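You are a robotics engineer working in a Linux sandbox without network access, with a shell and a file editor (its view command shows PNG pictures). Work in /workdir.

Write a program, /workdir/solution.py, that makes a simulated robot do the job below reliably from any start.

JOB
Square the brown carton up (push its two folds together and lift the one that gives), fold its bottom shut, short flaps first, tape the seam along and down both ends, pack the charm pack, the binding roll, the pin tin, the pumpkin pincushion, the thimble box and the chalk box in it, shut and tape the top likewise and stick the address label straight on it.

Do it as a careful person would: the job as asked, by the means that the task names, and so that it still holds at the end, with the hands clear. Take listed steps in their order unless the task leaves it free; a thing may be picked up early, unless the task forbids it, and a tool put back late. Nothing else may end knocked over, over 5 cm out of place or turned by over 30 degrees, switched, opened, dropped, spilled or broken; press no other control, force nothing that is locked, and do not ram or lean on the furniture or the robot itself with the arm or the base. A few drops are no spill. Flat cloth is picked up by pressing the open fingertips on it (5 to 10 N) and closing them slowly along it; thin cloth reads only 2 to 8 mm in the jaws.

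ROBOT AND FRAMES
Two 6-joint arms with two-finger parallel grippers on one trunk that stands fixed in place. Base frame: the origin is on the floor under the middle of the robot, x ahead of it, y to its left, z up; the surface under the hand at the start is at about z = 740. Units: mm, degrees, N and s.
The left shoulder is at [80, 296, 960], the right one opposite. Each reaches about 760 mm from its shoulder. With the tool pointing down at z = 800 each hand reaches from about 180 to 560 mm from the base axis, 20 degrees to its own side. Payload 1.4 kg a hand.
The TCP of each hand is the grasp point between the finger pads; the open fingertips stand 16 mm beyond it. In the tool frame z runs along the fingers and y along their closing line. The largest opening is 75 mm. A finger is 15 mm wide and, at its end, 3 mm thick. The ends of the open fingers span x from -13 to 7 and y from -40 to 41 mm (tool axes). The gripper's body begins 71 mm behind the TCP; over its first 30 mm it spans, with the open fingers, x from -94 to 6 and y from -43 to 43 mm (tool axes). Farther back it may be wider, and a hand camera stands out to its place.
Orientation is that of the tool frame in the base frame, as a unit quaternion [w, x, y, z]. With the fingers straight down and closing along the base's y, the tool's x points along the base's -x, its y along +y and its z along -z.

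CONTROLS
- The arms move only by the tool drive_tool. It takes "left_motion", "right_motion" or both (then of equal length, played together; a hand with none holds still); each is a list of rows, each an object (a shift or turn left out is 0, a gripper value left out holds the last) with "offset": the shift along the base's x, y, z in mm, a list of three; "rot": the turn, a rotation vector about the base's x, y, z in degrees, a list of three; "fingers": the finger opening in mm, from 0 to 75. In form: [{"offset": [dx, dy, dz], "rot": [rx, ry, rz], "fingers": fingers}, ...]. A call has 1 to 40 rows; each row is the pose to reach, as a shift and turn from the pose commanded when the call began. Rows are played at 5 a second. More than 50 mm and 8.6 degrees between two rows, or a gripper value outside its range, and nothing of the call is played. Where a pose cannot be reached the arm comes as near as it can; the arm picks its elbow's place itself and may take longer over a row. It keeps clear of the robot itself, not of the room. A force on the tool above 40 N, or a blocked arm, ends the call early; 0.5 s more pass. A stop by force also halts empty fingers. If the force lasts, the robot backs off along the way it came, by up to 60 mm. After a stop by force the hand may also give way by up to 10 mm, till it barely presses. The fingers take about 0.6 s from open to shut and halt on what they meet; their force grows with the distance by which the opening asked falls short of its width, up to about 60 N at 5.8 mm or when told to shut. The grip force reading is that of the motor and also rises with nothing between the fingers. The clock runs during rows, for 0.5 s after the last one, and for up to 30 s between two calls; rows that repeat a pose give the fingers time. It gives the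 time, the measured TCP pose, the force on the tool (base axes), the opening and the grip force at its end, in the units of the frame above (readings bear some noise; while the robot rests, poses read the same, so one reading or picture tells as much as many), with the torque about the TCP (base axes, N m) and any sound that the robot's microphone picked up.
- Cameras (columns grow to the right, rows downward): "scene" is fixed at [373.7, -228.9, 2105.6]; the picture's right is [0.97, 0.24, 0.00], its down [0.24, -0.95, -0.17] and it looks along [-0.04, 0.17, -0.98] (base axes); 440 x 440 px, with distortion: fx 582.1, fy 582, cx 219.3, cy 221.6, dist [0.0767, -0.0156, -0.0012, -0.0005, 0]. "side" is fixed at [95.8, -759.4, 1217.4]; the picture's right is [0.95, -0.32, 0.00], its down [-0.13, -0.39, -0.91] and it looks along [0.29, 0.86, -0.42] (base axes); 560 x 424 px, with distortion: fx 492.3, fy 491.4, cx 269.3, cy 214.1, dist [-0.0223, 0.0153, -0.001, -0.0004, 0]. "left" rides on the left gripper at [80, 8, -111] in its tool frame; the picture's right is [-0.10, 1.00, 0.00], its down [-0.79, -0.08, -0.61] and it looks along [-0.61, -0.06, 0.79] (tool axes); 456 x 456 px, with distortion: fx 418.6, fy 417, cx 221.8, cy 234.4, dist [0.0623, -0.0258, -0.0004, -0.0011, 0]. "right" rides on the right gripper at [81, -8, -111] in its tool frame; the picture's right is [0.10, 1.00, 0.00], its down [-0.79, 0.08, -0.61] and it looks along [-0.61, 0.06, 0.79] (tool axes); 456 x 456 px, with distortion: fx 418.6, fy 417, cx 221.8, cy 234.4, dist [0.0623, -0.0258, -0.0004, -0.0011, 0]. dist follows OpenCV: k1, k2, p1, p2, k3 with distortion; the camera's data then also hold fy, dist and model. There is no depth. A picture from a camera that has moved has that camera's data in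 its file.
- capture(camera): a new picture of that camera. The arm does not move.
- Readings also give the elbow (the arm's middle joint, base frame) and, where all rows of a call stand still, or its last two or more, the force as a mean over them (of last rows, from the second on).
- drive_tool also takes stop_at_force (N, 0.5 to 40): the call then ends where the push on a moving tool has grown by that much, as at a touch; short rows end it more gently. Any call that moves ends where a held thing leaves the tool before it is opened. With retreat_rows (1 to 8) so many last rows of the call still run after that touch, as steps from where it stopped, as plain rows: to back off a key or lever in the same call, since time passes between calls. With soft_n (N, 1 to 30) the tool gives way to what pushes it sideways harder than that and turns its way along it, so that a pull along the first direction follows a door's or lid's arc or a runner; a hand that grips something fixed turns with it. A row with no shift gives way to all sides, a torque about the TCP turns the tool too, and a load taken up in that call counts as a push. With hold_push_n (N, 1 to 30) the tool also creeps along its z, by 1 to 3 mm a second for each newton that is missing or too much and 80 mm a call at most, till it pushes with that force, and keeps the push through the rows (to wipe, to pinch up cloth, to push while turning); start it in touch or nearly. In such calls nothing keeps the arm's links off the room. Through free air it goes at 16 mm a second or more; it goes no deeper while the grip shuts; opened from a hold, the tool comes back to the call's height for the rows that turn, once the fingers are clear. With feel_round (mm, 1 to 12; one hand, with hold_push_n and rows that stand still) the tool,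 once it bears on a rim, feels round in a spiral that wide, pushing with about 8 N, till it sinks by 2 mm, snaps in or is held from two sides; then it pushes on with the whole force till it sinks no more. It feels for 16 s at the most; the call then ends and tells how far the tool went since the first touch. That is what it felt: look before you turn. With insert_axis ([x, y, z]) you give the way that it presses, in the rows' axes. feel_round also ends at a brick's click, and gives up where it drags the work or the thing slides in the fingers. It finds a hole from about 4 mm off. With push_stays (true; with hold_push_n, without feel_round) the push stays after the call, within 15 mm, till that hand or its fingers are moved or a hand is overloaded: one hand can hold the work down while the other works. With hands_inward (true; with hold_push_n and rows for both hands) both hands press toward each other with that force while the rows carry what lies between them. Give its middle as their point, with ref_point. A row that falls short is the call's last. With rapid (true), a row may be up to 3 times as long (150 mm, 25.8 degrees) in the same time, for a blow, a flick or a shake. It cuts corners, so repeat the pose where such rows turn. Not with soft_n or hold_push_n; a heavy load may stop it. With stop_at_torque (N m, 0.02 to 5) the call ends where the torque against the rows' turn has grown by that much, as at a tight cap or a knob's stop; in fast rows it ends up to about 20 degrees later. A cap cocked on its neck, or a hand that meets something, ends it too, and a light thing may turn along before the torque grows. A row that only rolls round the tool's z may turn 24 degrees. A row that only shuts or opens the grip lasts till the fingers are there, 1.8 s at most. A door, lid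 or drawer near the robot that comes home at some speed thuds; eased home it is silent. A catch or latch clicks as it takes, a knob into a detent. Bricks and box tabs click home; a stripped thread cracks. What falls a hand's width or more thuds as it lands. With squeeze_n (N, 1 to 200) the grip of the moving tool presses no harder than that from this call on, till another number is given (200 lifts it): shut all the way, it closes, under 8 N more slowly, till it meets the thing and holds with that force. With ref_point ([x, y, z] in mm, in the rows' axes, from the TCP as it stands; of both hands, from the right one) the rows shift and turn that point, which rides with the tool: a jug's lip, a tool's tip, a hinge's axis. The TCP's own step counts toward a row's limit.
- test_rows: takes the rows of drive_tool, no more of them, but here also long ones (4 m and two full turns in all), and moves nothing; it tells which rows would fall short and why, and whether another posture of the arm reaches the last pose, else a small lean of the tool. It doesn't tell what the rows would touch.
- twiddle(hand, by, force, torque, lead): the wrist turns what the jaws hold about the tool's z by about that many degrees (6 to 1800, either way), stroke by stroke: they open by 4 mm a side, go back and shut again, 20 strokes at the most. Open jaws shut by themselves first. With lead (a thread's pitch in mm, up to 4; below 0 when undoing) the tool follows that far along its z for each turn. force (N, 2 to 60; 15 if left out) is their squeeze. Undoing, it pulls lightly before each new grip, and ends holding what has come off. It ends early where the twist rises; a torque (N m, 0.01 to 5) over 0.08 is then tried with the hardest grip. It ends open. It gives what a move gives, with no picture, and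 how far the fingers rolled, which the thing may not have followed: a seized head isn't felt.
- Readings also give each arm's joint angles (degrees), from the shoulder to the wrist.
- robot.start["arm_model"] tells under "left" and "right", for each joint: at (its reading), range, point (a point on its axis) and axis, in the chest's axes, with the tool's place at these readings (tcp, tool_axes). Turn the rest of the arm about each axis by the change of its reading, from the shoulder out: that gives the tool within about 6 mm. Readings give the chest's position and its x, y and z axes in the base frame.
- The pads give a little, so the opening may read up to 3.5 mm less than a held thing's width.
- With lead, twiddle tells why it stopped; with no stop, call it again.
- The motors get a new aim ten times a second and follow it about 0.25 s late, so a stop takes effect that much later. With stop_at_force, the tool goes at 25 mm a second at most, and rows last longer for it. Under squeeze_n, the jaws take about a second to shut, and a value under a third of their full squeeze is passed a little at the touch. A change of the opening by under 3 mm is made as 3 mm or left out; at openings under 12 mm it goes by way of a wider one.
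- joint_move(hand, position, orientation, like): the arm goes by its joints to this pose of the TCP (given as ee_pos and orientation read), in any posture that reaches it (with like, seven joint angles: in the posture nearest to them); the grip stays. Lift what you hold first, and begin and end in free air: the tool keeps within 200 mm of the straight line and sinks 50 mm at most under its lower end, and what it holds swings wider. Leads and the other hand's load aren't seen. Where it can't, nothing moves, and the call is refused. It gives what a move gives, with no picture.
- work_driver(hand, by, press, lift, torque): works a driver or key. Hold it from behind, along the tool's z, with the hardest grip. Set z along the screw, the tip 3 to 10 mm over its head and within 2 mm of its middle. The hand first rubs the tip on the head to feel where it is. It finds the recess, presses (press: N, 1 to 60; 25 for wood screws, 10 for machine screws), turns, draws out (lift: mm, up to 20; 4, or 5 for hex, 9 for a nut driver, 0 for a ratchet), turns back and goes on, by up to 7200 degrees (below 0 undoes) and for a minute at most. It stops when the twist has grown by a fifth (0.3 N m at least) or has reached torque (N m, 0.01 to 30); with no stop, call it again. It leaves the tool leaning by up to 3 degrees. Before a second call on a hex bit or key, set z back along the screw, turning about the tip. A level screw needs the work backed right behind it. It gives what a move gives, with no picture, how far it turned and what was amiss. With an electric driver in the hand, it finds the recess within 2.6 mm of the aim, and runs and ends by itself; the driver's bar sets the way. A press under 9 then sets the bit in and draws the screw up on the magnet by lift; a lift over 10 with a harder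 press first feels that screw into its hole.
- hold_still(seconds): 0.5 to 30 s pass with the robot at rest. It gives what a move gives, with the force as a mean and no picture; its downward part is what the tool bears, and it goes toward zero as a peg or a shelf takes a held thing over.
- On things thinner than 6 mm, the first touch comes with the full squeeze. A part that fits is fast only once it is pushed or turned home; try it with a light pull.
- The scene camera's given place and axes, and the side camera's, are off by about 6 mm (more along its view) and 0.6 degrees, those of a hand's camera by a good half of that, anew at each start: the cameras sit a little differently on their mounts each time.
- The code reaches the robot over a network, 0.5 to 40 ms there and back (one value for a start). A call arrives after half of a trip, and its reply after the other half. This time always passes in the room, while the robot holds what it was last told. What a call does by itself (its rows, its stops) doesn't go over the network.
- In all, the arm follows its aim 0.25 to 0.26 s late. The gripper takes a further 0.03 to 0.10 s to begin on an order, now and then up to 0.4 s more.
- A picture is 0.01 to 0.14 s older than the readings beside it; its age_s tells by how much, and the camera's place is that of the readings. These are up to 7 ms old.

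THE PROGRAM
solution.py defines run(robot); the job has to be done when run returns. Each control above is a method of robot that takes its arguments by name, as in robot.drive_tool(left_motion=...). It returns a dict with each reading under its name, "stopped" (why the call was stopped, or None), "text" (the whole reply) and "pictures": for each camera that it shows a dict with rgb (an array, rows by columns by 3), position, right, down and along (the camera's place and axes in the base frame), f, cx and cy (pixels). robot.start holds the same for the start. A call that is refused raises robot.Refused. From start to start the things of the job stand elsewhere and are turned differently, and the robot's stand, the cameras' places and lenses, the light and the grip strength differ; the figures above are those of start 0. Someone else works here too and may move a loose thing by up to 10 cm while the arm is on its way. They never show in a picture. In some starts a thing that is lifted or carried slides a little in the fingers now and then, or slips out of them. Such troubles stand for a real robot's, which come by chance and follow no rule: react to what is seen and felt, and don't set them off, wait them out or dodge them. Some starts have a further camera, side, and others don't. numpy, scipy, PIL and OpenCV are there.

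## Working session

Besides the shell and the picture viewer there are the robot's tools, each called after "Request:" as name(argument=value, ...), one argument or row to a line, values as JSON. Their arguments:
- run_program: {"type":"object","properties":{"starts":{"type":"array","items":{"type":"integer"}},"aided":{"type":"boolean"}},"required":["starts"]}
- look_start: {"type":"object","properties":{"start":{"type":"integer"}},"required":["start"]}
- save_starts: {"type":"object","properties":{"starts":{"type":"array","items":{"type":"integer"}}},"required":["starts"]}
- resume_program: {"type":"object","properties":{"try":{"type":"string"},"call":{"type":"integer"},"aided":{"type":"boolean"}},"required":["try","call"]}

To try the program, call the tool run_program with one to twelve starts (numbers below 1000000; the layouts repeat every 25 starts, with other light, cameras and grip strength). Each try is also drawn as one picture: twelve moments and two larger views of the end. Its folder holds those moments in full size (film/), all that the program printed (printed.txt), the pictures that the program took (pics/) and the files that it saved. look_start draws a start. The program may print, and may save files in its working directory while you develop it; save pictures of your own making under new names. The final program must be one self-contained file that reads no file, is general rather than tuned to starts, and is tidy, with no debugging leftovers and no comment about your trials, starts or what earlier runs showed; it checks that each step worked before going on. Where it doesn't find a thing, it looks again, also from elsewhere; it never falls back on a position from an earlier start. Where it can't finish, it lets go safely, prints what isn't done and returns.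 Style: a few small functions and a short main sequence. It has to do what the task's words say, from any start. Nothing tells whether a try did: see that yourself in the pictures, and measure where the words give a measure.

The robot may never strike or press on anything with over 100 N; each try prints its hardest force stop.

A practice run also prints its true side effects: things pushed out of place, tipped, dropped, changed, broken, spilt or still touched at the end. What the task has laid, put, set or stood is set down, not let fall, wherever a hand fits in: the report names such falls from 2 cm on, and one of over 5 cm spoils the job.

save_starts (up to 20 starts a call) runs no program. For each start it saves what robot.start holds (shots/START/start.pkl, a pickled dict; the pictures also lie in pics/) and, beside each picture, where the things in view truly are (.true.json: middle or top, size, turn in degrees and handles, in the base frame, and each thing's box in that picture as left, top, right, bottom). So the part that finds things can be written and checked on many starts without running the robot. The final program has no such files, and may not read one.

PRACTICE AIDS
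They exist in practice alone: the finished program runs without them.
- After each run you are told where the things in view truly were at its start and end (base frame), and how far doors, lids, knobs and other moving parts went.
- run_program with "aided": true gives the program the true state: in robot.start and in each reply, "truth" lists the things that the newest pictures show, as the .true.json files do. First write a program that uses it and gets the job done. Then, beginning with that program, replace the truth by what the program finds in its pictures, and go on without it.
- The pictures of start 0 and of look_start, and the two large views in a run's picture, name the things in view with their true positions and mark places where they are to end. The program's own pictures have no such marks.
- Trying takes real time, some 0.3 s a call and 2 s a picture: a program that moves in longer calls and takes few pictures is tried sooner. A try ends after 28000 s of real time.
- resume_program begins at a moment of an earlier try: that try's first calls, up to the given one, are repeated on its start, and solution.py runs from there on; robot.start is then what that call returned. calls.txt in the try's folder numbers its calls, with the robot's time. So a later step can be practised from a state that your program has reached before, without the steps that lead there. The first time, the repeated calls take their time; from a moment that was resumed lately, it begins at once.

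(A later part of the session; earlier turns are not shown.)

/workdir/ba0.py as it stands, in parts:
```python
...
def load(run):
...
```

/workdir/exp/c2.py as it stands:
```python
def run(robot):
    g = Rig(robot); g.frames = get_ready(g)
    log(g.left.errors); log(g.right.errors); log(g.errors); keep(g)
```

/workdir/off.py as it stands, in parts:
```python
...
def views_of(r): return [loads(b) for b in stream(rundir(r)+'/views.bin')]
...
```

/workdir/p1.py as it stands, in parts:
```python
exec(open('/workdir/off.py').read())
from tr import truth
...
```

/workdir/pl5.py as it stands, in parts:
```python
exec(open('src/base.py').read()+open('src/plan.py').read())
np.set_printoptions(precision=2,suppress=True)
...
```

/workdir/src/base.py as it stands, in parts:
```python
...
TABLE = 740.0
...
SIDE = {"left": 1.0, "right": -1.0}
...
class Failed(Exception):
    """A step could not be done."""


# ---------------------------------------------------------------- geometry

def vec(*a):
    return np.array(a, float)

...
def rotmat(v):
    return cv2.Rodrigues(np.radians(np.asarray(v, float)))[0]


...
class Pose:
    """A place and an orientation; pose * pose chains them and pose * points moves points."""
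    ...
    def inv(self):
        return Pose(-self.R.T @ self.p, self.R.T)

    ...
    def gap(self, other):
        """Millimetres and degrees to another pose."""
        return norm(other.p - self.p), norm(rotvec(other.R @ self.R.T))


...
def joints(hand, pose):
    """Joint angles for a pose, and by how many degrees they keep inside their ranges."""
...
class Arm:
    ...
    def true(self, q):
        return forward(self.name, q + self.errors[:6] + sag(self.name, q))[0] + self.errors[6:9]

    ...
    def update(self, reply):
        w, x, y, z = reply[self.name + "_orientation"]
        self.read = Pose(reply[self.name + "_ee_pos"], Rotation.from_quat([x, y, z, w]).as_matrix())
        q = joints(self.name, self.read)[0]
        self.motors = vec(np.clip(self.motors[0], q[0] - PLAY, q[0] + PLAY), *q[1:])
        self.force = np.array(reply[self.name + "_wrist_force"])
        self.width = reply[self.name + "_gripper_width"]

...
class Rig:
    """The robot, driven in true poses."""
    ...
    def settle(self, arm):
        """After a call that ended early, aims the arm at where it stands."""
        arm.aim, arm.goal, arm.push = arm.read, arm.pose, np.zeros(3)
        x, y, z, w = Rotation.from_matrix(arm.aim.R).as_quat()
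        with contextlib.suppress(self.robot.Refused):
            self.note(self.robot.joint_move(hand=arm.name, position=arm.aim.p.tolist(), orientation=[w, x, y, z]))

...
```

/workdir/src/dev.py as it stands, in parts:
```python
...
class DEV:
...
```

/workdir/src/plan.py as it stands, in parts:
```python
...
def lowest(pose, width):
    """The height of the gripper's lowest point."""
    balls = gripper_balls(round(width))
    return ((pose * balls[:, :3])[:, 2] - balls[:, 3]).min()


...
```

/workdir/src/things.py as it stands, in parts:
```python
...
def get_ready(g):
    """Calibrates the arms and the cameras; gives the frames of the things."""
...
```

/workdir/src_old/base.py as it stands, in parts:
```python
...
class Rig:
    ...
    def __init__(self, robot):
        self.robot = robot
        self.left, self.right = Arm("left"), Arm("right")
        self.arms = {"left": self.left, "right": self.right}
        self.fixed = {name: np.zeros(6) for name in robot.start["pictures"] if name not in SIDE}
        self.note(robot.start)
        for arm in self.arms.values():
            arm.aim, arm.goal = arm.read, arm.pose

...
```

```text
truly, at the end (base frame, mm): charm pack middle [253.0, 42.0, 752.0], turned 138.0 degrees; brown carton inside top [272.0, -157.0, 813.0], turned -82.0 degrees; binding roll middle [282.0, 132.0, 759.0], turned 158.0 degrees; pin tin middle [416.0, 95.0, 750.0], turned 91.0 degrees; pumpkin pincushion middle [429.0, 7.0, 756.0], turned 177.0 degrees; thimble box middle [516.0, -101.0, 756.0], turned -92.0 degrees; chalk box middle [419.0, 184.0, 750.0], turned 121.0 degrees; address label middle [509.0, 161.0, 815.0], turned -104.0 degrees; brown carton back wall middle [337.0, -289.0, 751.0], turned to 178.0 degrees (shut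 90.0, open 0.0); brown carton back bottom flap middle [251.0, -302.0, 751.0], turned to 0.0 degrees (shut 90.0, open 0.0); brown carton right wall middle [341.0, -319.0, 744.0], turned to 2.0 degrees (shut 90.0, open 0.0); brown carton back top flap middle [422.0, -277.0, 751.0], turned to 0.0 degrees (shut 90.0, open 0.0); brown carton left wall middle [312.0, -121.0, 748.0], turned to 2.0 degrees (shut 90.0, open 0.0); brown carton right bottom flap middle [259.0, -331.0, 744.0], turned to -0.0 degrees (shut 90.0, open 0.0); brown carton front bottom flap middle [231.0, -163.0, 742.0], turned to 0.0 degrees (shut 90.0, open 0.0); brown carton left bottom flap middle [231.0, -133.0, 748.0], turned to 0.0 degrees (shut 90.0, open 0.0)
truly, parts that move: brown carton back wall turns from 90 (shut) to 0 (open) degrees: 178 at the start, 178 to 178 on the way, 178 at the end; brown carton back bottom flap turns from 90 (shut) to 0 (open) degrees: 0 at the start, 0 to 0 on the way, 0 at the end; brown carton right wall turns from 90 (shut) to 0 (open) degrees: 2 at the start, 2 to 2 on the way, 2 at the end; brown carton back top flap turns from 90 (shut) to 0 (open) degrees: 0 at the start, 0 to 0 on the way, 0 at the end; brown carton left wall turns from 90 (shut) to 0 (open) degrees: 2 at the start, 2 to 2 on the way, 2 at the end; brown carton right bottom flap turns from 90 (shut) to 0 (open) degrees: -0 at the start, -0 to -0 on the way, -0 at the end; brown carton front bottom flap turns from 90 (shut) to 0 (open) degrees: 0 at the start, 0 to 0 on the way, 0 at the end; brown carton left bottom flap turns from 90 (shut) to 0 (open) degrees: 0 at the start, 0 to 0 on the way, 0 at the end
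Traceback (most recent call last):
  File "solution.py", line 937, in run
    g = Rig(robot); g.frames = get_ready(g)
  File "solution.py", line 914, in _rig2
    _rig(g, Taped(robot)); DEV.g = g
    ~~~~^^^^^^^^^^^^^^^^^
  File "solution.py", line 236, in __init__
    arm.aim, arm.goal = arm.read, arm.pose
                                  ^^^^^^^^
  File "solution.py", line 221, in pose
    return self.true(self.q)
                     ^^^^^^
  File "solution.py", line 216, in q
    torques = STIFFNESS * (joints(self.name, self.aim)[0] - self.motors)
                                             ^^^^^^^^
AttributeError: 'Arm' object has no attribute 'aim'

start 14: the program crashed; ended at 0 s after 0 calls; force stops 0; side effects: none; picture: runs/058_start14/film.png
truly, at the start (base frame, mm): charm pack middle [303.0, 19.0, 752.0], turned -86.0 degrees; brown carton inside top [288.0, -154.0, 813.0], turned -72.0 degrees; binding roll middle [305.0, 120.0, 759.0], turned 17.0 degrees; pin tin middle [422.0, 15.0, 750.0], turned 6.0 degrees; pumpkin pincushion middle [430.0, 195.0, 756.0], turned 174.0 degrees; thimble box middle [551.0, 173.0, 756.0], turned -132.0 degrees; chalk box middle [397.0, 101.0, 750.0], turned -145.0 degrees; address label middle [502.0, 63.0, 815.0], turned -84.0 degrees; brown carton left wall middle [321.0, -112.0, 748.0], turned to 2.0 degrees (shut 90.0, open 0.0); brown carton left bottom flap middle [242.0, -137.0, 748.0], turned to 0.0 degrees (shut 90.0, open 0.0); brown carton front bottom flap middle [248.0, -167.0, 742.0], turned to 0.0 degrees (shut 90.0, open 0.0); brown carton left top flap middle [399.0, -87.0, 748.0], turned to 0.0 degrees (shut 90.0, open 0.0); brown carton front top flap middle [412.0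, -114.0, 742.0], turned to 0.0 degrees (shut 90.0, open 0.0); brown carton back wall middle [372.0, -274.0, 751.0], turned to 178.0 degrees (shut 90.0, open 0.0); brown carton back bottom flap middle [290.0, -300.0, 751.0], turned to 0.0 degrees (shut 90.0, open 0.0); brown carton back top flap middle [455.0, -248.0, 751.0], turned to 0.0 degrees (shut 90.0, open 0.0)
truly, at the end (base frame, mm): charm pack middle [303.0, 19.0, 752.0], turned -86.0 degrees; brown carton inside top [288.0, -154.0, 813.0], turned -72.0 degrees; binding roll middle [305.0, 120.0, 759.0], turned 17.0 degrees; pin tin middle [422.0, 15.0, 750.0], turned 6.0 degrees; pumpkin pincushion middle [430.0, 195.0, 756.0], turned 174.0 degrees; thimble box middle [551.0, 173.0, 756.0], turned -132.0 degrees; chalk box middle [397.0, 101.0, 750.0], turned -145.0 degrees; address label middle [502.0, 63.0, 815.0], turned -84.0 degrees; brown carton left wall middle [321.0, -112.0, 748.0], turned to 2.0 degrees (shut 90.0, open 0.0); brown carton left bottom flap middle [242.0, -137.0, 748.0], turned to 0.0 degrees (shut 90.0, open 0.0); brown carton front bottom flap middle [248.0, -167.0, 742.0], turned to 0.0 degrees (shut 90.0, open 0.0); brown carton left top flap middle [399.0, -87.0, 748.0], turned to 0.0 degrees (shut 90.0, open 0.0); brown carton front top flap middle [412.0, -114.0, 742.0], turned to 0.0 degrees (shut 90.0, open 0.0); brown carton back wall middle [372.0, -274.0, 751.0], turned to 178.0 degrees (shut 90.0, open 0.0); brown carton back bottom flap middle [290.0, -300.0, 751.0], turned to 0.0 degrees (shut 90.0, open 0.0); brown carton back top flap middle [455.0, -248.0, 751.0], turned to 0.0 degrees (shut 90.0, open 0.0)
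truly, parts that move: brown carton left wall turns from 90 (shut) to 0 (open) degrees: 2 at the start, 2 to 2 on the way, 2 at the end; brown carton left bottom flap turns from 90 (shut) to 0 (open) degrees: 0 at the start, 0 to 0 on the way, 0 at the end; brown carton front bottom flap turns from 90 (shut) to 0 (open) degrees: 0 at the start, 0 to 0 on the way, 0 at the end; brown carton left top flap turns from 90 (shut) to 0 (open) degrees: 0 at the start, 0 to 0 on the way, 0 at the end; brown carton front top flap turns from 90 (shut) to 0 (open) degrees: 0 at the start, 0 to 0 on the way, 0 at the end; brown carton back wall turns from 90 (shut) to 0 (open) degrees: 178 at the start, 178 to 178 on the way, 178 at the end; brown carton back bottom flap turns from 90 (shut) to 0 (open) degrees: 0 at the start, 0 to 0 on the way, 0 at the end; brown carton back top flap turns from 90 (shut) to 0 (open) degrees: 0 at the start, 0 to 0 on the way, 0 at the end
Traceback (most recent call last):
  File "solution.py", line 937, in run
    g = Rig(robot); g.frames = get_ready(g)
  File "solution.py", line 914, in _rig2
    _rig(g, Taped(robot)); DEV.g = g
    ~~~~^^^^^^^^^^^^^^^^^
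  File "solution.py", line 236, in __init__
    arm.aim, arm.goal = arm.read, arm.pose
                                  ^^^^^^^^
  File "solution.py", line 221, in pose
    return self.true(self.q)
                     ^^^^^^
  File "solution.py", line 216, in q
    torques = STIFFNESS * (joints(self.name, self.aim)[0] - self.motors)
                                             ^^^^^^^^
AttributeError: 'Arm' object has no attribute 'aim'

start 15: the program crashed; ended at 0 s after 0 calls; force stops 0; side effects: none; picture: runs/058_start15/film.png
truly, at the start (base frame, mm): brown carton middle [438.0, -274.0, 742.0], turned -90.0 degrees; charm pack middle [508.0, 63.0, 752.0], turned -141.0 degrees; brown carton inside top [394.0, -274.0, 813.0], turned -90.0 degrees; binding roll middle [283.0, 97.0, 759.0], turned 121.0 degrees; pin tin middle [386.0, 101.0, 750.0], turned 156.0 degrees; pumpkin pincushion middle [488.0, -57.0, 756.0], turned 151.0 degrees; thimble box middle [653.0, 87.0, 756.0], turned -171.0 degrees; chalk box middle [599.0, -201.0, 750.0], turned 46.0 degrees; address label middle [623.0, -19.0, 815.0], turned -87.0 degrees; brown carton front bottom flap middle [352.0, -273.0, 742.0], turned to 0.0 degrees (shut 90.0, open 0.0); brown carton left bottom flap middle [356.0, -243.0, 748.0], turned to 0.0 degrees (shut 90.0, open 0.0); brown carton back bottom flap middle [351.0, -413.0, 751.0], turned to 0.0 degrees (shut 90.0, open 0.0); brown carton left wall middle [439.0, -244.0, 748.0], turned to 2.0 degrees (shut 90.0, open 0.0); brown carton back wall middle [437.0, -414.0, 751.0], turned to 178.0 degrees (shut 90.0, open 0.0); brown carton right bottom flap middle [355.0, -444.0, 744.0], turned to -0.0 degrees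 (shut 90.0, open 0.0); brown carton right wall middle [437.0, -444.0, 744.0], turned to 2.0 degrees (shut 90.0, open 0.0)
truly, at the end (base frame, mm): brown carton middle [438.0, -274.0, 742.0], turned -90.0 degrees; charm pack middle [508.0, 63.0, 752.0], turned -141.0 degrees; brown carton inside top [394.0, -274.0, 813.0], turned -90.0 degrees; binding roll middle [283.0, 97.0, 759.0], turned 121.0 degrees; pin tin middle [386.0, 101.0, 750.0], turned 156.0 degrees; pumpkin pincushion middle [488.0, -57.0, 756.0], turned 151.0 degrees; thimble box middle [653.0, 87.0, 756.0], turned -171.0 degrees; chalk box middle [599.0, -201.0, 750.0], turned 46.0 degrees; address label middle [623.0, -19.0, 815.0], turned -87.0 degrees; brown carton front bottom flap middle [352.0, -273.0, 742.0], turned to 0.0 degrees (shut 90.0, open 0.0); brown carton left bottom flap middle [356.0, -243.0, 748.0], turned to 0.0 degrees (shut 90.0, open 0.0); brown carton back bottom flap middle [351.0, -413.0, 751.0], turned to 0.0 degrees (shut 90.0, open 0.0); brown carton left wall middle [439.0, -244.0, 748.0], turned to 2.0 degrees (shut 90.0, open 0.0); brown carton back wall middle [437.0, -414.0, 751.0], turned to 178.0 degrees (shut 90.0, open 0.0); brown carton right bottom flap middle [355.0, -444.0, 744.0], turned to -0.0 degrees (shut 90.0, open 0.0); brown carton right wall middle [437.0, -444.0, 744.0], turned to 2.0 degrees (shut 90.0, open 0.0)
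truly, parts that move: brown carton front bottom flap turns from 90 (shut) to 0 (open) degrees: 0 at the start, 0 to 0 on the way, 0 at the end; brown carton left bottom flap turns from 90 (shut) to 0 (open) degrees: 0 at the start, 0 to 0 on the way, 0 at the end; brown carton back bottom flap turns from 90 (shut) to 0 (open) degrees: 0 at the start, 0 to 0 on the way, 0 at the end; brown carton left wall turns from 90 (shut) to 0 (open) degrees: 2 at the start, 2 to 2 on the way, 2 at the end; brown carton back wall turns from 90 (shut) to 0 (open) degrees: 178 at the start, 178 to 178 on the way, 178 at the end; brown carton right bottom flap turns from 90 (shut) to 0 (open) degrees: -0 at the start, -0 to -0 on the way, -0 at the end; brown carton right wall turns from 90 (shut) to 0 (open) degrees: 2 at the start, 2 to 2 on the way, 2 at the end
Traceback (most recent call last):
  File "solution.py", line 937, in run
    g = Rig(robot); g.frames = get_ready(g)
  File "solution.py", line 914, in _rig2
    _rig(g, Taped(robot)); DEV.g = g
    ~~~~^^^^^^^^^^^^^^^^^
  File "solution.py", line 236, in __init__
    arm.aim, arm.goal = arm.read, arm.pose
                                  ^^^^^^^^
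  File "solution.py", line 221, in pose
    return self.true(self.q)
                     ^^^^^^
  File "solution.py", line 216, in q
    torques = STIFFNESS * (joints(self.name, self.aim)[0] - self.motors)
                                             ^^^^^^^^
AttributeError: 'Arm' object has no attribute 'aim'

start 16: the program crashed; ended at 0 s after 0 calls; force stops 0; side effects: none; picture: runs/058_start16/film.png
truly, at the start (base frame, mm): brown carton middle [459.0, -154.0, 742.0], turned -90.0 degrees; charm pack middle [385.0, 7.0, 752.0], turned 138.0 degrees; brown carton inside top [414.0, -154.0, 813.0], turned -90.0 degrees; binding roll middle [390.0, 116.0, 759.0], turned 2.0 degrees; pin tin middle [573.0, 122.0, 750.0], turned -143.0 degrees; pumpkin pincushion middle [492.0, 37.0, 756.0], turned -163.0 degrees; thimble box middle [660.0, -177.0, 756.0], turned 9.0 degrees; chalk box middle [614.0, -9.0, 750.0], turned 38.0 degrees; address label middle [736.0, -13.0, 815.0], turned -92.0 degrees; brown carton back bottom flap middle [372.0, -294.0, 751.0], turned to 0.0 degrees (shut 90.0, open 0.0); brown carton front bottom flap middle [373.0, -154.0, 742.0], turned to 0.0 degrees (shut 90.0, open 0.0); brown carton left bottom flap middle [377.0, -124.0, 748.0], turned to 0.0 degrees (shut 90.0, open 0.0); brown carton right bottom flap middle [376.0, -324.0, 744.0], turned to -0.0 degrees (shut 90.0, open 0.0); brown carton back wall middle [459.0, -294.0, 751.0], turned to 178.0 degrees (shut 90.0, open 0.0); brown carton left wall middle [459.0, -124.0, 748.0], turned to 2.0 degrees (shut 90.0, open 0.0); brown carton right wall middle [459.0, -324.0, 744.0], turned to 2.0 degrees (shut 90.0, open 0.0)
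truly, at the end (base frame, mm): brown carton middle [459.0, -154.0, 742.0], turned -90.0 degrees; charm pack middle [385.0, 7.0, 752.0], turned 138.0 degrees; brown carton inside top [414.0, -154.0, 813.0], turned -90.0 degrees; binding roll middle [390.0, 116.0, 759.0], turned 2.0 degrees; pin tin middle [573.0, 122.0, 750.0], turned -143.0 degrees; pumpkin pincushion middle [492.0, 37.0, 756.0], turned -163.0 degrees; thimble box middle [660.0, -177.0, 756.0], turned 9.0 degrees; chalk box middle [614.0, -9.0, 750.0], turned 38.0 degrees; address label middle [736.0, -13.0, 815.0], turned -92.0 degrees; brown carton back bottom flap middle [372.0, -294.0, 751.0], turned to 0.0 degrees (shut 90.0, open 0.0); brown carton front bottom flap middle [373.0, -154.0, 742.0], turned to 0.0 degrees (shut 90.0, open 0.0); brown carton left bottom flap middle [377.0, -124.0, 748.0], turned to 0.0 degrees (shut 90.0, open 0.0); brown carton right bottom flap middle [376.0, -324.0, 744.0], turned to -0.0 degrees (shut 90.0, open 0.0); brown carton back wall middle [459.0, -294.0, 751.0], turned to 178.0 degrees (shut 90.0, open 0.0); brown carton left wall middle [459.0, -124.0, 748.0], turned to 2.0 degrees (shut 90.0, open 0.0); brown carton right wall middle [459.0, -324.0, 744.0], turned to 2.0 degrees (shut 90.0, open 0.0)
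truly, parts that move: brown carton back bottom flap turns from 90 (shut) to 0 (open) degrees: 0 at the start, 0 to 0 on the way, 0 at the end; brown carton front bottom flap turns from 90 (shut) to 0 (open) degrees: 0 at the start, 0 to 0 on the way, 0 at the end; brown carton left bottom flap turns from 90 (shut) to 0 (open) degrees: 0 at the start, 0 to 0 on the way, 0 at the end; brown carton right bottom flap turns from 90 (shut) to 0 (open) degrees: -0 at the start, -0 to -0 on the way, -0 at the end; brown carton back wall turns from 90 (shut) to 0 (open) degrees: 178 at the start, 178 to 178 on the way, 178 at the end; brown carton left wall turns from 90 (shut) to 0 (open) degrees: 2 at the start, 2 to 2 on the way, 2 at the end; brown carton right wall turns from 90 (shut) to 0 (open) degrees: 2 at the start, 2 to 2 on the way, 2 at the end
Traceback (most recent call last):
  File "solution.py", line 937, in run
    g = Rig(robot); g.frames = get_ready(g)
  File "solution.py", line 914, in _rig2
    _rig(g, Taped(robot)); DEV.g = g
    ~~~~^^^^^^^^^^^^^^^^^
  File "solution.py", line 236, in __init__
    arm.aim, arm.goal = arm.read, arm.pose
                                  ^^^^^^^^
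  File "solution.py", line 221, in pose
    return self.true(self.q)
                     ^^^^^^
  File "solution.py", line 216, in q
    torques = STIFFNESS * (joints(self.name, self.aim)[0] - self.motors)
                                             ^^^^^^^^
AttributeError: 'Arm' object has no attribute 'aim'

start 17: the program crashed; ended at 0 s after 0 calls; force stops 0; side effects: none; picture: runs/058_start17/film.png
truly, at the start (base frame, mm): brown carton middle [386.0, -224.0, 742.0], turned -63.0 degrees; charm pack middle [282.0, 85.0, 752.0], turned 153.0 degrees; brown carton inside top [346.0, -244.0, 813.0], turned -63.0 degrees; binding roll middle [403.0, 28.0, 759.0], turned -127.0 degrees; pin tin middle [341.0, -64.0, 750.0], turned 173.0 degrees; pumpkin pincushion middle [585.0, -154.0, 756.0], turned 53.0 degrees; thimble box middle [479.0, 102.0, 756.0], turned 88.0 degrees; chalk box middle [486.0, 4.0, 750.0], turned -109.0 degrees; address label middle [583.0, 55.0, 815.0], turned -97.0 degrees; brown carton left bottom flap middle [299.0, -235.0, 748.0], turned to 0.0 degrees (shut 90.0, open 0.0); brown carton front bottom flap middle [309.0, -263.0, 742.0], turned to 0.0 degrees (shut 90.0, open 0.0); brown carton left wall middle [373.0, -198.0, 748.0], turned to 2.0 degrees (shut 90.0, open 0.0); brown carton left top flap middle [446.0, -161.0, 748.0], turned to 0.0 degrees (shut 90.0, open 0.0); brown carton front top flap middle [463.0, -186.0, 742.0], turned to 0.0 degrees (shut 90.0, open 0.0); brown carton back bottom flap middle [372.0, -388.0, 751.0], turned to 0.0 degrees (shut 90.0, open 0.0); brown carton back wall middle [449.0, -349.0, 751.0], turned to 178.0 degrees (shut 90.0, open 0.0)
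truly, at the end (base frame, mm): brown carton middle [386.0, -224.0, 742.0], turned -63.0 degrees; charm pack middle [282.0, 85.0, 752.0], turned 153.0 degrees; brown carton inside top [346.0, -244.0, 813.0], turned -63.0 degrees; binding roll middle [403.0, 28.0, 759.0], turned -127.0 degrees; pin tin middle [341.0, -64.0, 750.0], turned 173.0 degrees; pumpkin pincushion middle [585.0, -154.0, 756.0], turned 53.0 degrees; thimble box middle [479.0, 102.0, 756.0], turned 88.0 degrees; chalk box middle [486.0, 4.0, 750.0], turned -109.0 degrees; address label middle [583.0, 55.0, 815.0], turned -97.0 degrees; brown carton left bottom flap middle [299.0, -235.0, 748.0], turned to 0.0 degrees (shut 90.0, open 0.0); brown carton front bottom flap middle [309.0, -263.0, 742.0], turned to 0.0 degrees (shut 90.0, open 0.0); brown carton left wall middle [373.0, -198.0, 748.0], turned to 2.0 degrees (shut 90.0, open 0.0); brown carton left top flap middle [446.0, -161.0, 748.0], turned to 0.0 degrees (shut 90.0, open 0.0); brown carton front top flap middle [463.0, -186.0, 742.0], turned to 0.0 degrees (shut 90.0, open 0.0); brown carton back bottom flap middle [372.0, -388.0, 751.0], turned to 0.0 degrees (shut 90.0, open 0.0); brown carton back wall middle [449.0, -349.0, 751.0], turned to 178.0 degrees (shut 90.0, open 0.0)
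truly, parts that move: brown carton left bottom flap turns from 90 (shut) to 0 (open) degrees: 0 at the start, 0 to 0 on the way, 0 at the end; brown carton front bottom flap turns from 90 (shut) to 0 (open) degrees: 0 at the start, 0 to 0 on the way, 0 at the end; brown carton left wall turns from 90 (shut) to 0 (open) degrees: 2 at the start, 2 to 2 on the way, 2 at the end; brown carton left top flap turns from 90 (shut) to 0 (open) degrees: 0 at the start, 0 to 0 on the way, 0 at the end; brown carton front top flap turns from 90 (shut) to 0 (open) degrees: 0 at the start, 0 to 0 on the way, 0 at the end; brown carton back bottom flap turns from 90 (shut) to 0 (open) degrees: 0 at the start, 0 to 0 on the way, 0 at the end; brown carton back wall turns from 90 (shut) to 0 (open) degrees: 178 at the start, 178 to 178 on the way, 178 at the end
Traceback (most recent call last):
  File "solution.py", line 937, in run
    g = Rig(robot); g.frames = get_ready(g)
  File "solution.py", line 914, in _rig2
    _rig(g, Taped(robot)); DEV.g = g
    ~~~~^^^^^^^^^^^^^^^^^
  File "solution.py", line 236, in __init__
    arm.aim, arm.goal = arm.read, arm.pose
                                  ^^^^^^^^
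  File "solution.py", line 221, in pose
    return self.true(self.q)
                     ^^^^^^
  File "solution.py", line 216, in q
    torques = STIFFNESS * (joints(self.name, self.aim)[0] - self.motors)
                                             ^^^^^^^^
AttributeError: 'Arm' object has no attribute 'aim'

start 18: the program crashed; ended at 0 s after 0 calls; force stops 0; side effects: none; picture: runs/058_start18/film.png
truly, at the start (base frame, mm): charm pack middle [260.0, -40.0, 752.0], turned -27.0 degrees; brown carton inside top [272.0, -199.0, 813.0], turned -86.0 degrees; binding roll middle [306.0, 85.0, 759.0], turned 108.0 degrees; pin tin middle [343.0, -21.0, 750.0], turned -87.0 degrees; pumpkin pincushion middle [374.0, 173.0, 756.0], turned 48.0 degrees; thimble box middle [416.0, -17.0, 756.0], turned -31.0 degrees; chalk box middle [537.0, -34.0, 750.0], turned 61.0 degrees; address label middle [592.0, 107.0, 815.0], turned -105.0 degrees; brown carton back wall middle [326.0, -336.0, 751.0], turned to 178.0 degrees (shut 90.0, open 0.0); brown carton back top flap middle [412.0, -330.0, 751.0], turned to 0.0 degrees (shut 90.0, open 0.0); brown carton right wall middle [328.0, -366.0, 744.0], turned to 2.0 degrees (shut 90.0, open 0.0); brown carton back bottom flap middle [240.0, -342.0, 751.0], turned to 0.0 degrees (shut 90.0, open 0.0); brown carton right top flap middle [410.0, -361.0, 744.0], turned to -0.0 degrees (shut 90.0, open 0.0); brown carton left wall middle [315.0, -166.0, 748.0], turned to 2.0 degrees (shut 90.0, open 0.0); brown carton front top flap middle [403.0, -191.0, 742.0], turned to 0.0 degrees (shut 90.0, open 0.0); brown carton right bottom flap middle [245.0, -371.0, 744.0], turned to -0.0 degrees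 (shut 90.0, open 0.0)
truly, at the end (base frame, mm): charm pack middle [260.0, -40.0, 752.0], turned -27.0 degrees; brown carton inside top [272.0, -199.0, 813.0], turned -86.0 degrees; binding roll middle [306.0, 85.0, 759.0], turned 108.0 degrees; pin tin middle [343.0, -21.0, 750.0], turned -87.0 degrees; pumpkin pincushion middle [374.0, 173.0, 756.0], turned 48.0 degrees; thimble box middle [416.0, -17.0, 756.0], turned -31.0 degrees; chalk box middle [537.0, -34.0, 750.0], turned 61.0 degrees; address label middle [592.0, 107.0, 815.0], turned -105.0 degrees; brown carton back wall middle [326.0, -336.0, 751.0], turned to 178.0 degrees (shut 90.0, open 0.0); brown carton back top flap middle [412.0, -330.0, 751.0], turned to 0.0 degrees (shut 90.0, open 0.0); brown carton right wall middle [328.0, -366.0, 744.0], turned to 2.0 degrees (shut 90.0, open 0.0); brown carton back bottom flap middle [240.0, -342.0, 751.0], turned to 0.0 degrees (shut 90.0, open 0.0); brown carton right top flap middle [410.0, -361.0, 744.0], turned to -0.0 degrees (shut 90.0, open 0.0); brown carton left wall middle [315.0, -166.0, 748.0], turned to 2.0 degrees (shut 90.0, open 0.0); brown carton front top flap middle [403.0, -191.0, 742.0], turned to 0.0 degrees (shut 90.0, open 0.0); brown carton right bottom flap middle [245.0, -371.0, 744.0], turned to -0.0 degrees (shut 90.0, open 0.0)
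truly, parts that move: brown carton back wall turns from 90 (shut) to 0 (open) degrees: 178 at the start, 178 to 178 on the way, 178 at the end; brown carton back top flap turns from 90 (shut) to 0 (open) degrees: 0 at the start, 0 to 0 on the way, 0 at the end; brown carton right wall turns from 90 (shut) to 0 (open) degrees: 2 at the start, 2 to 2 on the way, 2 at the end; brown carton back bottom flap turns from 90 (shut) to 0 (open) degrees: 0 at the start, 0 to 0 on the way, 0 at the end; brown carton right top flap turns from 90 (shut) to 0 (open) degrees: -0 at the start, -0 to -0 on the way, -0 at the end; brown carton left wall turns from 90 (shut) to 0 (open) degrees: 2 at the start, 2 to 2 on the way, 2 at the end; brown carton front top flap turns from 90 (shut) to 0 (open) degrees: 0 at the start, 0 to 0 on the way, 0 at the end; brown carton right bottom flap turns from 90 (shut) to 0 (open) degrees: -0 at the start, -0 to -0 on the way, -0 at the end
Traceback (most recent call last):
  File "solution.py", line 937, in run
    g = Rig(robot); g.frames = get_ready(g)
  File "solution.py", line 914, in _rig2
    _rig(g, Taped(robot)); DEV.g = g
    ~~~~^^^^^^^^^^^^^^^^^
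  File "solution.py", line 236, in __init__
    arm.aim, arm.goal = arm.read, arm.pose
                                  ^^^^^^^^
  File "solution.py", line 221, in pose
    return self.true(self.q)
                     ^^^^^^
  File "solution.py", line 216, in q
    torques = STIFFNESS * (joints(self.name, self.aim)[0] - self.motors)
                                             ^^^^^^^^
AttributeError: 'Arm' object has no attribute 'aim'

start 22: the program crashed; ended at 0 s after 0 calls; force stops 0; side effects: none; picture: runs/058_start22/film.png
truly, at the start (base frame, mm): brown carton middle [488.0, -194.0, 742.0], turned -89.0 degrees; charm pack middle [462.0, 22.0, 752.0], turned 50.0 degrees; brown carton inside top [444.0, -195.0, 813.0], turned -89.0 degrees; binding roll middle [443.0, 138.0, 759.0], turned -135.0 degrees; pin tin middle [714.0, 164.0, 750.0], turned -120.0 degrees; pumpkin pincushion middle [543.0, 193.0, 756.0], turned 29.0 degrees; thimble box middle [670.0, -79.0, 756.0], turned 127.0 degrees; chalk box middle [591.0, 14.0, 750.0], turned 86.0 degrees; address label middle [655.0, 51.0, 815.0], turned -91.0 degrees; brown carton left bottom flap middle [405.0, -165.0, 748.0], turned to 0.0 degrees (shut 90.0, open 0.0); brown carton front bottom flap middle [402.0, -196.0, 742.0], turned to 0.0 degrees (shut 90.0, open 0.0); brown carton back bottom flap middle [405.0, -335.0, 751.0], turned to 0.0 degrees (shut 90.0, open 0.0); brown carton left wall middle [487.0, -164.0, 748.0], turned to 2.0 degrees (shut 90.0, open 0.0); brown carton right bottom flap middle [409.0, -365.0, 744.0], turned to -0.0 degrees (shut 90.0, open 0.0); brown carton back wall middle [491.0, -334.0, 751.0], turned to 178.0 degrees (shut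 90.0, open 0.0); brown carton right wall middle [492.0, -364.0, 744.0], turned to 2.0 degrees (shut 90.0, open 0.0)
truly, at the end (base frame, mm): brown carton middle [488.0, -194.0, 742.0], turned -89.0 degrees; charm pack middle [462.0, 22.0, 752.0], turned 50.0 degrees; brown carton inside top [444.0, -195.0, 813.0], turned -89.0 degrees; binding roll middle [443.0, 138.0, 759.0], turned -135.0 degrees; pin tin middle [714.0, 164.0, 750.0], turned -120.0 degrees; pumpkin pincushion middle [543.0, 193.0, 756.0], turned 29.0 degrees; thimble box middle [670.0, -79.0, 756.0], turned 127.0 degrees; chalk box middle [591.0, 14.0, 750.0], turned 86.0 degrees; address label middle [655.0, 51.0, 815.0], turned -91.0 degrees; brown carton left bottom flap middle [405.0, -165.0, 748.0], turned to 0.0 degrees (shut 90.0, open 0.0); brown carton front bottom flap middle [402.0, -196.0, 742.0], turned to 0.0 degrees (shut 90.0, open 0.0); brown carton back bottom flap middle [405.0, -335.0, 751.0], turned to 0.0 degrees (shut 90.0, open 0.0); brown carton left wall middle [487.0, -164.0, 748.0], turned to 2.0 degrees (shut 90.0, open 0.0); brown carton right bottom flap middle [409.0, -365.0, 744.0], turned to -0.0 degrees (shut 90.0, open 0.0); brown carton back wall middle [491.0, -334.0, 751.0], turned to 178.0 degrees (shut 90.0, open 0.0); brown carton right wall middle [492.0, -364.0, 744.0], turned to 2.0 degrees (shut 90.0, open 0.0)
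truly, parts that move: brown carton left bottom flap turns from 90 (shut) to 0 (open) degrees: 0 at the start, 0 to 0 on the way, 0 at the end; brown carton front bottom flap turns from 90 (shut) to 0 (open) degrees: 0 at the start, 0 to 0 on the way, 0 at the end; brown carton back bottom flap turns from 90 (shut) to 0 (open) degrees: 0 at the start, 0 to 0 on the way, 0 at the end; brown carton left wall turns from 90 (shut) to 0 (open) degrees: 2 at the start, 2 to 2 on the way, 2 at the end; brown carton right bottom flap turns from 90 (shut) to 0 (open) degrees: -0 at the start, -0 to -0 on the way, -0 at the end; brown carton back wall turns from 90 (shut) to 0 (open) degrees: 178 at the start, 178 to 178 on the way, 178 at the end; brown carton right wall turns from 90 (shut) to 0 (open) degrees: 2 at the start, 2 to 2 on the way, 2 at the end
Traceback (most recent call last):
  File "solution.py", line 937, in run
    g = Rig(robot); g.frames = get_ready(g)
  File "solution.py", line 914, in _rig2
    _rig(g, Taped(robot)); DEV.g = g
    ~~~~^^^^^^^^^^^^^^^^^
  File "solution.py", line 236, in __init__
    arm.aim, arm.goal = arm.read, arm.pose
                                  ^^^^^^^^
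  File "solution.py", line 221, in pose
    return self.true(self.q)
                     ^^^^^^
  File "solution.py", line 216, in q
    torques = STIFFNESS * (joints(self.name, self.aim)[0] - self.motors)
                                             ^^^^^^^^
AttributeError: 'Arm' object has no attribute 'aim'
```

```bash
cd /workdir; python3 - <<'E'
s=open('src/base.py').read()
s=s.replace("            arm.aim, arm.goal = arm.read, arm.pose\n","            arm.aim = arm.read\n            arm.goal = arm.pose\n")
s=s.replace("        arm.aim, arm.goal, arm.push = arm.read, arm.pose, np.zeros(3)\n","        arm.aim = arm.read\n        arm.goal, arm.push = arm.pose, np.zeros(3)\n")
s=s.replace('''    """A step could not be done."""
''','''    """A step could not be done."""


def check(condition, trouble):
    if not condition:
        raise Failed(trouble)
''')
open('src/base.py','w').write(s)
E
cat > mock.py <<'E'
# kinematic stand-in for the robot: follows the rows exactly, stops at the table
exec(open('/workdir/off.py').read())
class Mock:
    class Refused(Exception): pass
    def __init__(s,n):
        s.start=pickle.load(open(f'/workdir/shots/{n%25}/start.pkl','rb')); s.t=0; s.calls=0; s.shots=0
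        s.aim={h:Pose(s.start[h+'_ee_pos'],Rotation.from_quat(np.roll(s.start[h+'_orientation'],-1)).as_matrix()) for h in SIDE}; s.w={h:75. for h in SIDE}
        s.mount={h:s.aim[h].inv()*Pose(p['position'],np.column_stack([p[k] for k in('right','down','along')])) for h in SIDE for p in[s.start['pictures'][h]]}
    def reply(s):
        r=dict(t=s.t,stopped=None,text='t: \nheard: rip, snap' if getattr(s,'noisy',0) else 't:',pictures={}); s.calls+=1
        for h,a in s.aim.items():
            a=a+Z*max(0,TABLE-lowest(DEV.g.arms[h].true(joints(h,a)[0]),0)) if DEV.g else a
            r.update({h+'_ee_pos':a.p,h+'_orientation':np.roll(Rotation.from_matrix(a.R).as_quat(),1),h+'_wrist_force':[0,0,0],h+'_gripper_width':s.w[h]})
        return r
    def drive_tool(s,**k):
        n={len(k[h+'_motion']) for h in SIDE if h+'_motion' in k}; assert len(n)==1 and 1<=max(n)<=40,n; s.t+=.5+.2*max(n)
        for h in SIDE:
            a=s.aim[h]
            for row in k.get(h+'_motion',[]):
                b=Pose(a.p+row['offset'],rotmat(row['rot'])@a.R); d=b.gap(s.aim[h]); assert d[0]<50 and d[1]<8.6,d
                s.aim[h]=b; s.w[h]=row.get('fingers',s.w[h]); assert 0<=s.w[h]<=75
        return s.reply()
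    def joint_move(s,**k): return s.reply()
    def hold_still(s,seconds): s.t+=seconds; return s.reply()
    def capture(s,camera):
        r=s.reply(); p=dict(s.start['pictures'][camera]); s.shots+=1
        if camera in SIDE: c=s.aim[camera]*s.mount[camera]; p.update(position=c.p,right=c.R[:,0],down=c.R[:,1],along=c.R[:,2])
        r['pictures']={camera:p}; return r
E
cat > m1.py <<'E'
exec(open('/workdir/mock.py').read())
for r in sys.argv[1:]:
    V=views_of(r)[:17]; _s=survey
    def survey(g): _s(g); return V
    os.makedirs('/tmp/m',exist_ok=True); os.chdir('/tmp/m'); m=Mock(int(r.split('_')[1])); g=Rig(m); f=get_ready(g); os.chdir('/workdir'); survey=_s
    print(r,[n for n in f if f[n] is None],m.t,m.calls)
E
python3 m1.py 057_1 057_22; ./mk exp/c2.py
```

```text
057_1 [] 69.00000000000001 47
057_22 [] 72.39999999999999 47
```

Request:
run_program(
  starts=[1,18],
  aided=true,
)

```text
start 1: the program ran to its end; ended at 91 s after 50 calls; force stops 0; side effects: none; picture: runs/059_start1/film.png
truly, at the start (base frame, mm): brown carton middle [464.0, -28.0, 742.0], turned -22.0 degrees; charm pack middle [396.0, 222.0, 752.0], turned -69.0 degrees; brown carton inside top [447.0, -69.0, 813.0], turned -22.0 degrees; binding roll middle [434.0, 320.0, 759.0], turned -98.0 degrees; pin tin middle [542.0, 158.0, 750.0], turned 95.0 degrees; pumpkin pincushion middle [478.0, 228.0, 756.0], turned -90.0 degrees; thimble box middle [369.0, 325.0, 756.0], turned -84.0 degrees; chalk box middle [578.0, 315.0, 750.0], turned -157.0 degrees; address label middle [625.0, 195.0, 815.0], turned -98.0 degrees; brown carton left bottom flap middle [405.0, -93.0, 748.0], turned to 0.0 degrees (shut 90.0, open 0.0); brown carton front bottom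 flap middle [431.0, -108.0, 742.0], turned to 0.0 degrees (shut 90.0, open 0.0); brown carton left wall middle [436.0, -16.0, 748.0], turned to 2.0 degrees (shut 90.0, open 0.0); brown carton left top flap middle [467.0, 60.0, 748.0], turned to 0.0 degrees (shut 90.0, open 0.0); brown carton front top flap middle [496.0, 52.0, 742.0], turned to 0.0 degrees (shut 90.0, open 0.0); brown carton back bottom flap middle [561.0, -160.0, 751.0], turned to 0.0 degrees (shut 90.0, open 0.0); brown carton back wall middle [593.0, -80.0, 751.0], turned to 178.0 degrees (shut 90.0, open 0.0)
truly, at the end (base frame, mm): brown carton middle [464.0, -28.0, 742.0], turned -22.0 degrees; charm pack middle [396.0, 222.0, 752.0], turned -69.0 degrees; brown carton inside top [447.0, -69.0, 813.0], turned -22.0 degrees; binding roll middle [434.0, 320.0, 759.0], turned -98.0 degrees; pin tin middle [542.0, 158.0, 750.0], turned 95.0 degrees; pumpkin pincushion middle [478.0, 228.0, 756.0], turned -90.0 degrees; thimble box middle [369.0, 325.0, 756.0], turned -84.0 degrees; chalk box middle [578.0, 315.0, 750.0], turned -157.0 degrees; address label middle [625.0, 195.0, 815.0], turned -98.0 degrees; swift arm middle [518.0, -543.0, 748.0], turned 0.0 degrees; swift arm middle [518.0, -605.0, 748.0], turned 0.0 degrees; red tape gun middle [516.0, -353.0, 769.0], turned -3.0 degrees; upper swift foot middle [518.0, -670.0, 750.0], turned 0.0 degrees
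truly, parts that move: brown carton left bottom flap turns from 90 (shut) to 0 (open) degrees: 0 at the start, 0 to 0 on the way, 0 at the end; brown carton front bottom flap turns from 90 (shut) to 0 (open) degrees: 0 at the start, 0 to 0 on the way, 0 at the end; brown carton left wall turns from 90 (shut) to 0 (open) degrees: 2 at the start, 2 to 2 on the way, 2 at the end; brown carton left top flap turns from 90 (shut) to 0 (open) degrees: 0 at the start, 0 to 0 on the way, 0 at the end; brown carton front top flap turns from 90 (shut) to 0 (open) degrees: 0 at the start, 0 to 0 on the way, 0 at the end; brown carton back bottom flap turns from 90 (shut) to 0 (open) degrees: 0 at the start, 0 to 0 on the way, 0 at the end; brown carton back wall turns from 90 (shut) to 0 (open) degrees: 178 at the start, 178 to 178 on the way, 178 at the end; brown carton right bottom flap turns from 90 (shut) to 0 (open) degrees: -0 at the start, -0 to -0 on the way, -0 at the end

start 18: the program ran to its end; ended at 94 s after 49 calls; force stops 0; side effects: none; picture: runs/059_start18/film.png
truly, at the start (base frame, mm): charm pack middle [260.0, -40.0, 752.0], turned -27.0 degrees; brown carton inside top [272.0, -199.0, 813.0], turned -86.0 degrees; binding roll middle [306.0, 85.0, 759.0], turned 108.0 degrees; pin tin middle [343.0, -21.0, 750.0], turned -87.0 degrees; pumpkin pincushion middle [374.0, 173.0, 756.0], turned 48.0 degrees; thimble box middle [416.0, -17.0, 756.0], turned -31.0 degrees; chalk box middle [537.0, -34.0, 750.0], turned 61.0 degrees; address label middle [592.0, 107.0, 815.0], turned -105.0 degrees; brown carton back wall middle [326.0, -336.0, 751.0], turned to 178.0 degrees (shut 90.0, open 0.0); brown carton back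 top flap middle [412.0, -330.0, 751.0], turned to 0.0 degrees (shut 90.0, open 0.0); brown carton right wall middle [328.0, -366.0, 744.0], turned to 2.0 degrees (shut 90.0, open 0.0); brown carton back bottom flap middle [240.0, -342.0, 751.0], turned to 0.0 degrees (shut 90.0, open 0.0); brown carton right top flap middle [410.0, -361.0, 744.0], turned to -0.0 degrees (shut 90.0, open 0.0); brown carton left wall middle [315.0, -166.0, 748.0], turned to 2.0 degrees (shut 90.0, open 0.0); brown carton front top flap middle [403.0, -191.0, 742.0], turned to 0.0 degrees (shut 90.0, open 0.0); brown carton right bottom flap middle [245.0, -371.0, 744.0], turned to -0.0 degrees (shut 90.0, open 0.0)
truly, at the end (base frame, mm): brown carton middle [317.0, -196.0, 742.0], turned -86.0 degrees; charm pack middle [260.0, -40.0, 752.0], turned -27.0 degrees; brown carton inside top [272.0, -199.0, 813.0], turned -86.0 degrees; binding roll middle [306.0, 85.0, 759.0], turned 108.0 degrees; pin tin middle [343.0, -21.0, 750.0], turned -87.0 degrees; pumpkin pincushion middle [374.0, 173.0, 756.0], turned 48.0 degrees; thimble box middle [416.0, -17.0, 756.0], turned -31.0 degrees; chalk box middle [537.0, -34.0, 750.0], turned 61.0 degrees; address label middle [592.0, 107.0, 815.0], turned -105.0 degrees; brown carton right bottom flap middle [245.0, -371.0, 744.0], turned to -0.0 degrees (shut 90.0, open 0.0); brown carton back bottom flap middle [240.0, -342.0, 751.0], turned to 0.0 degrees (shut 90.0, open 0.0); brown carton right wall middle [328.0, -366.0, 744.0], turned to 2.0 degrees (shut 90.0, open 0.0); brown carton back wall middle [326.0, -336.0, 751.0], turned to 178.0 degrees (shut 90.0, open 0.0); red tape gun middle [438.0, -536.0, 769.0], turned 15.0 degrees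; brown carton right top flap middle [410.0, -361.0, 744.0], turned to -0.0 degrees (shut 90.0, open 0.0); brown carton back top flap middle [412.0, -330.0, 751.0], turned to 0.0 degrees (shut 90.0, open 0.0)
truly, parts that move: brown carton back wall turns from 90 (shut) to 0 (open) degrees: 178 at the start, 178 to 178 on the way, 178 at the end; brown carton back top flap turns from 90 (shut) to 0 (open) degrees: 0 at the start, 0 to 0 on the way, 0 at the end; brown carton right wall turns from 90 (shut) to 0 (open) degrees: 2 at the start, 2 to 2 on the way, 2 at the end; brown carton back bottom flap turns from 90 (shut) to 0 (open) degrees: 0 at the start, 0 to 0 on the way, 0 at the end; brown carton right top flap turns from 90 (shut) to 0 (open) degrees: -0 at the start, -0 to -0 on the way, -0 at the end; brown carton left wall turns from 90 (shut) to 0 (open) degrees: 2 at the start, 2 to 2 on the way, 2 at the end; brown carton front top flap turns from 90 (shut) to 0 (open) degrees: 0 at the start, 0 to 0 on the way, 0 at the end; brown carton right bottom flap turns from 90 (shut) to 0 (open) degrees: -0 at the start, -0 to -0 on the way, -0 at the end
```

```bash
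cd /workdir; for s in 1 18; do grep -A100 '^left' runs/059_start$s/log.txt | grep -v ' 1.00$\| 0.9.$' ; done
```

```text
left -10 -1.6 748.9 [-0.2 0.2 1. ]
left -5 -1.7 744.0 [0.5 0.6 1. ]
left 0 -2.1 739.4 [0.7 0.3 0.8]
left 5 -4.1 736.3 [-0.3 0.6 4. ]
left 10 -9.2 736.5 [-1.2 0.5 7. ]
left 15 -14.3 736.6 [-2.2 0.8 11.1]
right -10 -2.4 749.7 [0.2 0.5 0.6]
right -5 -2.8 745.1 [0.3 -0.9 1. ]
right 0 -2.4 739.7 [1.9 0.8 -0.3]
right 5 -4.4 736.7 [-0.3 -0.6 2.4]
right 10 -9.5 736.8 [-1. -1.1 5.1]
right 15 -13.9 736.2 [-3.3 -0.6 7.8]
right 20 -18.7 736.0 [-4.4 -0.4 11.7]
carton [525.7 -63.4 67.2] 0.91 0.34
gun [512.8 -363.6 356.8] 0.66 0.63
label [620.6 186.4 171.8] 0.82 0.54
pumpkin pincushion [476.3 221. 0. ] 0.78 0.50
chalk box [574.2 306.9 23.9] 0.63 0.48
thimble box [366.2 318.5 9. ] 0.61 0.39
binding roll [431. 312.5 0. ] 0.52 0.35
charm pack [393.3 216.9 20.6] 0.76 0.51
pin tin [538.2 150.3 0. ] 0.63 0.48
[-0.3 -0.6 0.3 -2.8 -2.1 -1.6 -7.6 -2.3 2.2 -1.1 -1. -2.5 -0.1 0. 0. ]
[-0.2 -0. -0. 1.3 -0. -2.8 3.3 -6.2 5.3 1.9 0.2 -2.7 -0. 0. -0. ]
[0.7 1.4 1.3 -0. 0.1 -0.1]
left -10 -2.6 749.8 [-0.6 0. 0.6]
left -5 -2.3 744.6 [0. 0. 0.4]
left 0 -3.5 740.8 [-0.5 0.8 2.8]
left 5 -8.5 740.7 [-0.8 0.9 5.5]
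left 10 -13.6 740.9 [-2.8 1.1 7.3]
left 15 -18.7 741.0 [-1.7 1. 9.7]
right -10 -1.5 748.7 [-0.7 -0.5 0.7]
right -5 -2.5 744.7 [0.1 0.2 0.1]
right 0 -2.4 739.6 [2.9 1.9 -0.9]
right 5 -5.4 737.6 [-2.8 -1.4 3. ]
right 10 -10.2 737.4 [-3.3 -0.6 5. ]
right 15 -15.3 737.5 [-3.9 -1.3 6.6]
carton [312.1 -268.3 4.5] 0.80 0.47
gun [431.6 -534.9 16.1] 0.51 0.21
label [580.2 108.9 164.9] 0.86 0.75
pumpkin pincushion [363. 174.2 0. ] 0.72 0.35
chalk box [527.1 -31.7 61.9] 0.67 0.57
thimble box [404.8 -14.9 59.8] 0.74 0.52
binding roll [294.8 87.5 0. ] 0.71 0.30
charm pack [246. -38. 63.3] 0.63 0.28
pin tin [333.6 -19.8 0. ] 0.79 0.43
[-0.7 -0.5 -0.2 1.4 -1.5 -1.6 -3.6 -0.1 1.5 -1.4 -0.3 -2.1 -0.3 -0.1 0. ]
[0.3 -0.7 -0. 4.3 -0. 2. 8.7 1.2 -2.8 -2.3 0.6 -0.7 0. 0.4 -0. ]
[-0.8 -0.2 1. -0. 0.7 -0.6]
```

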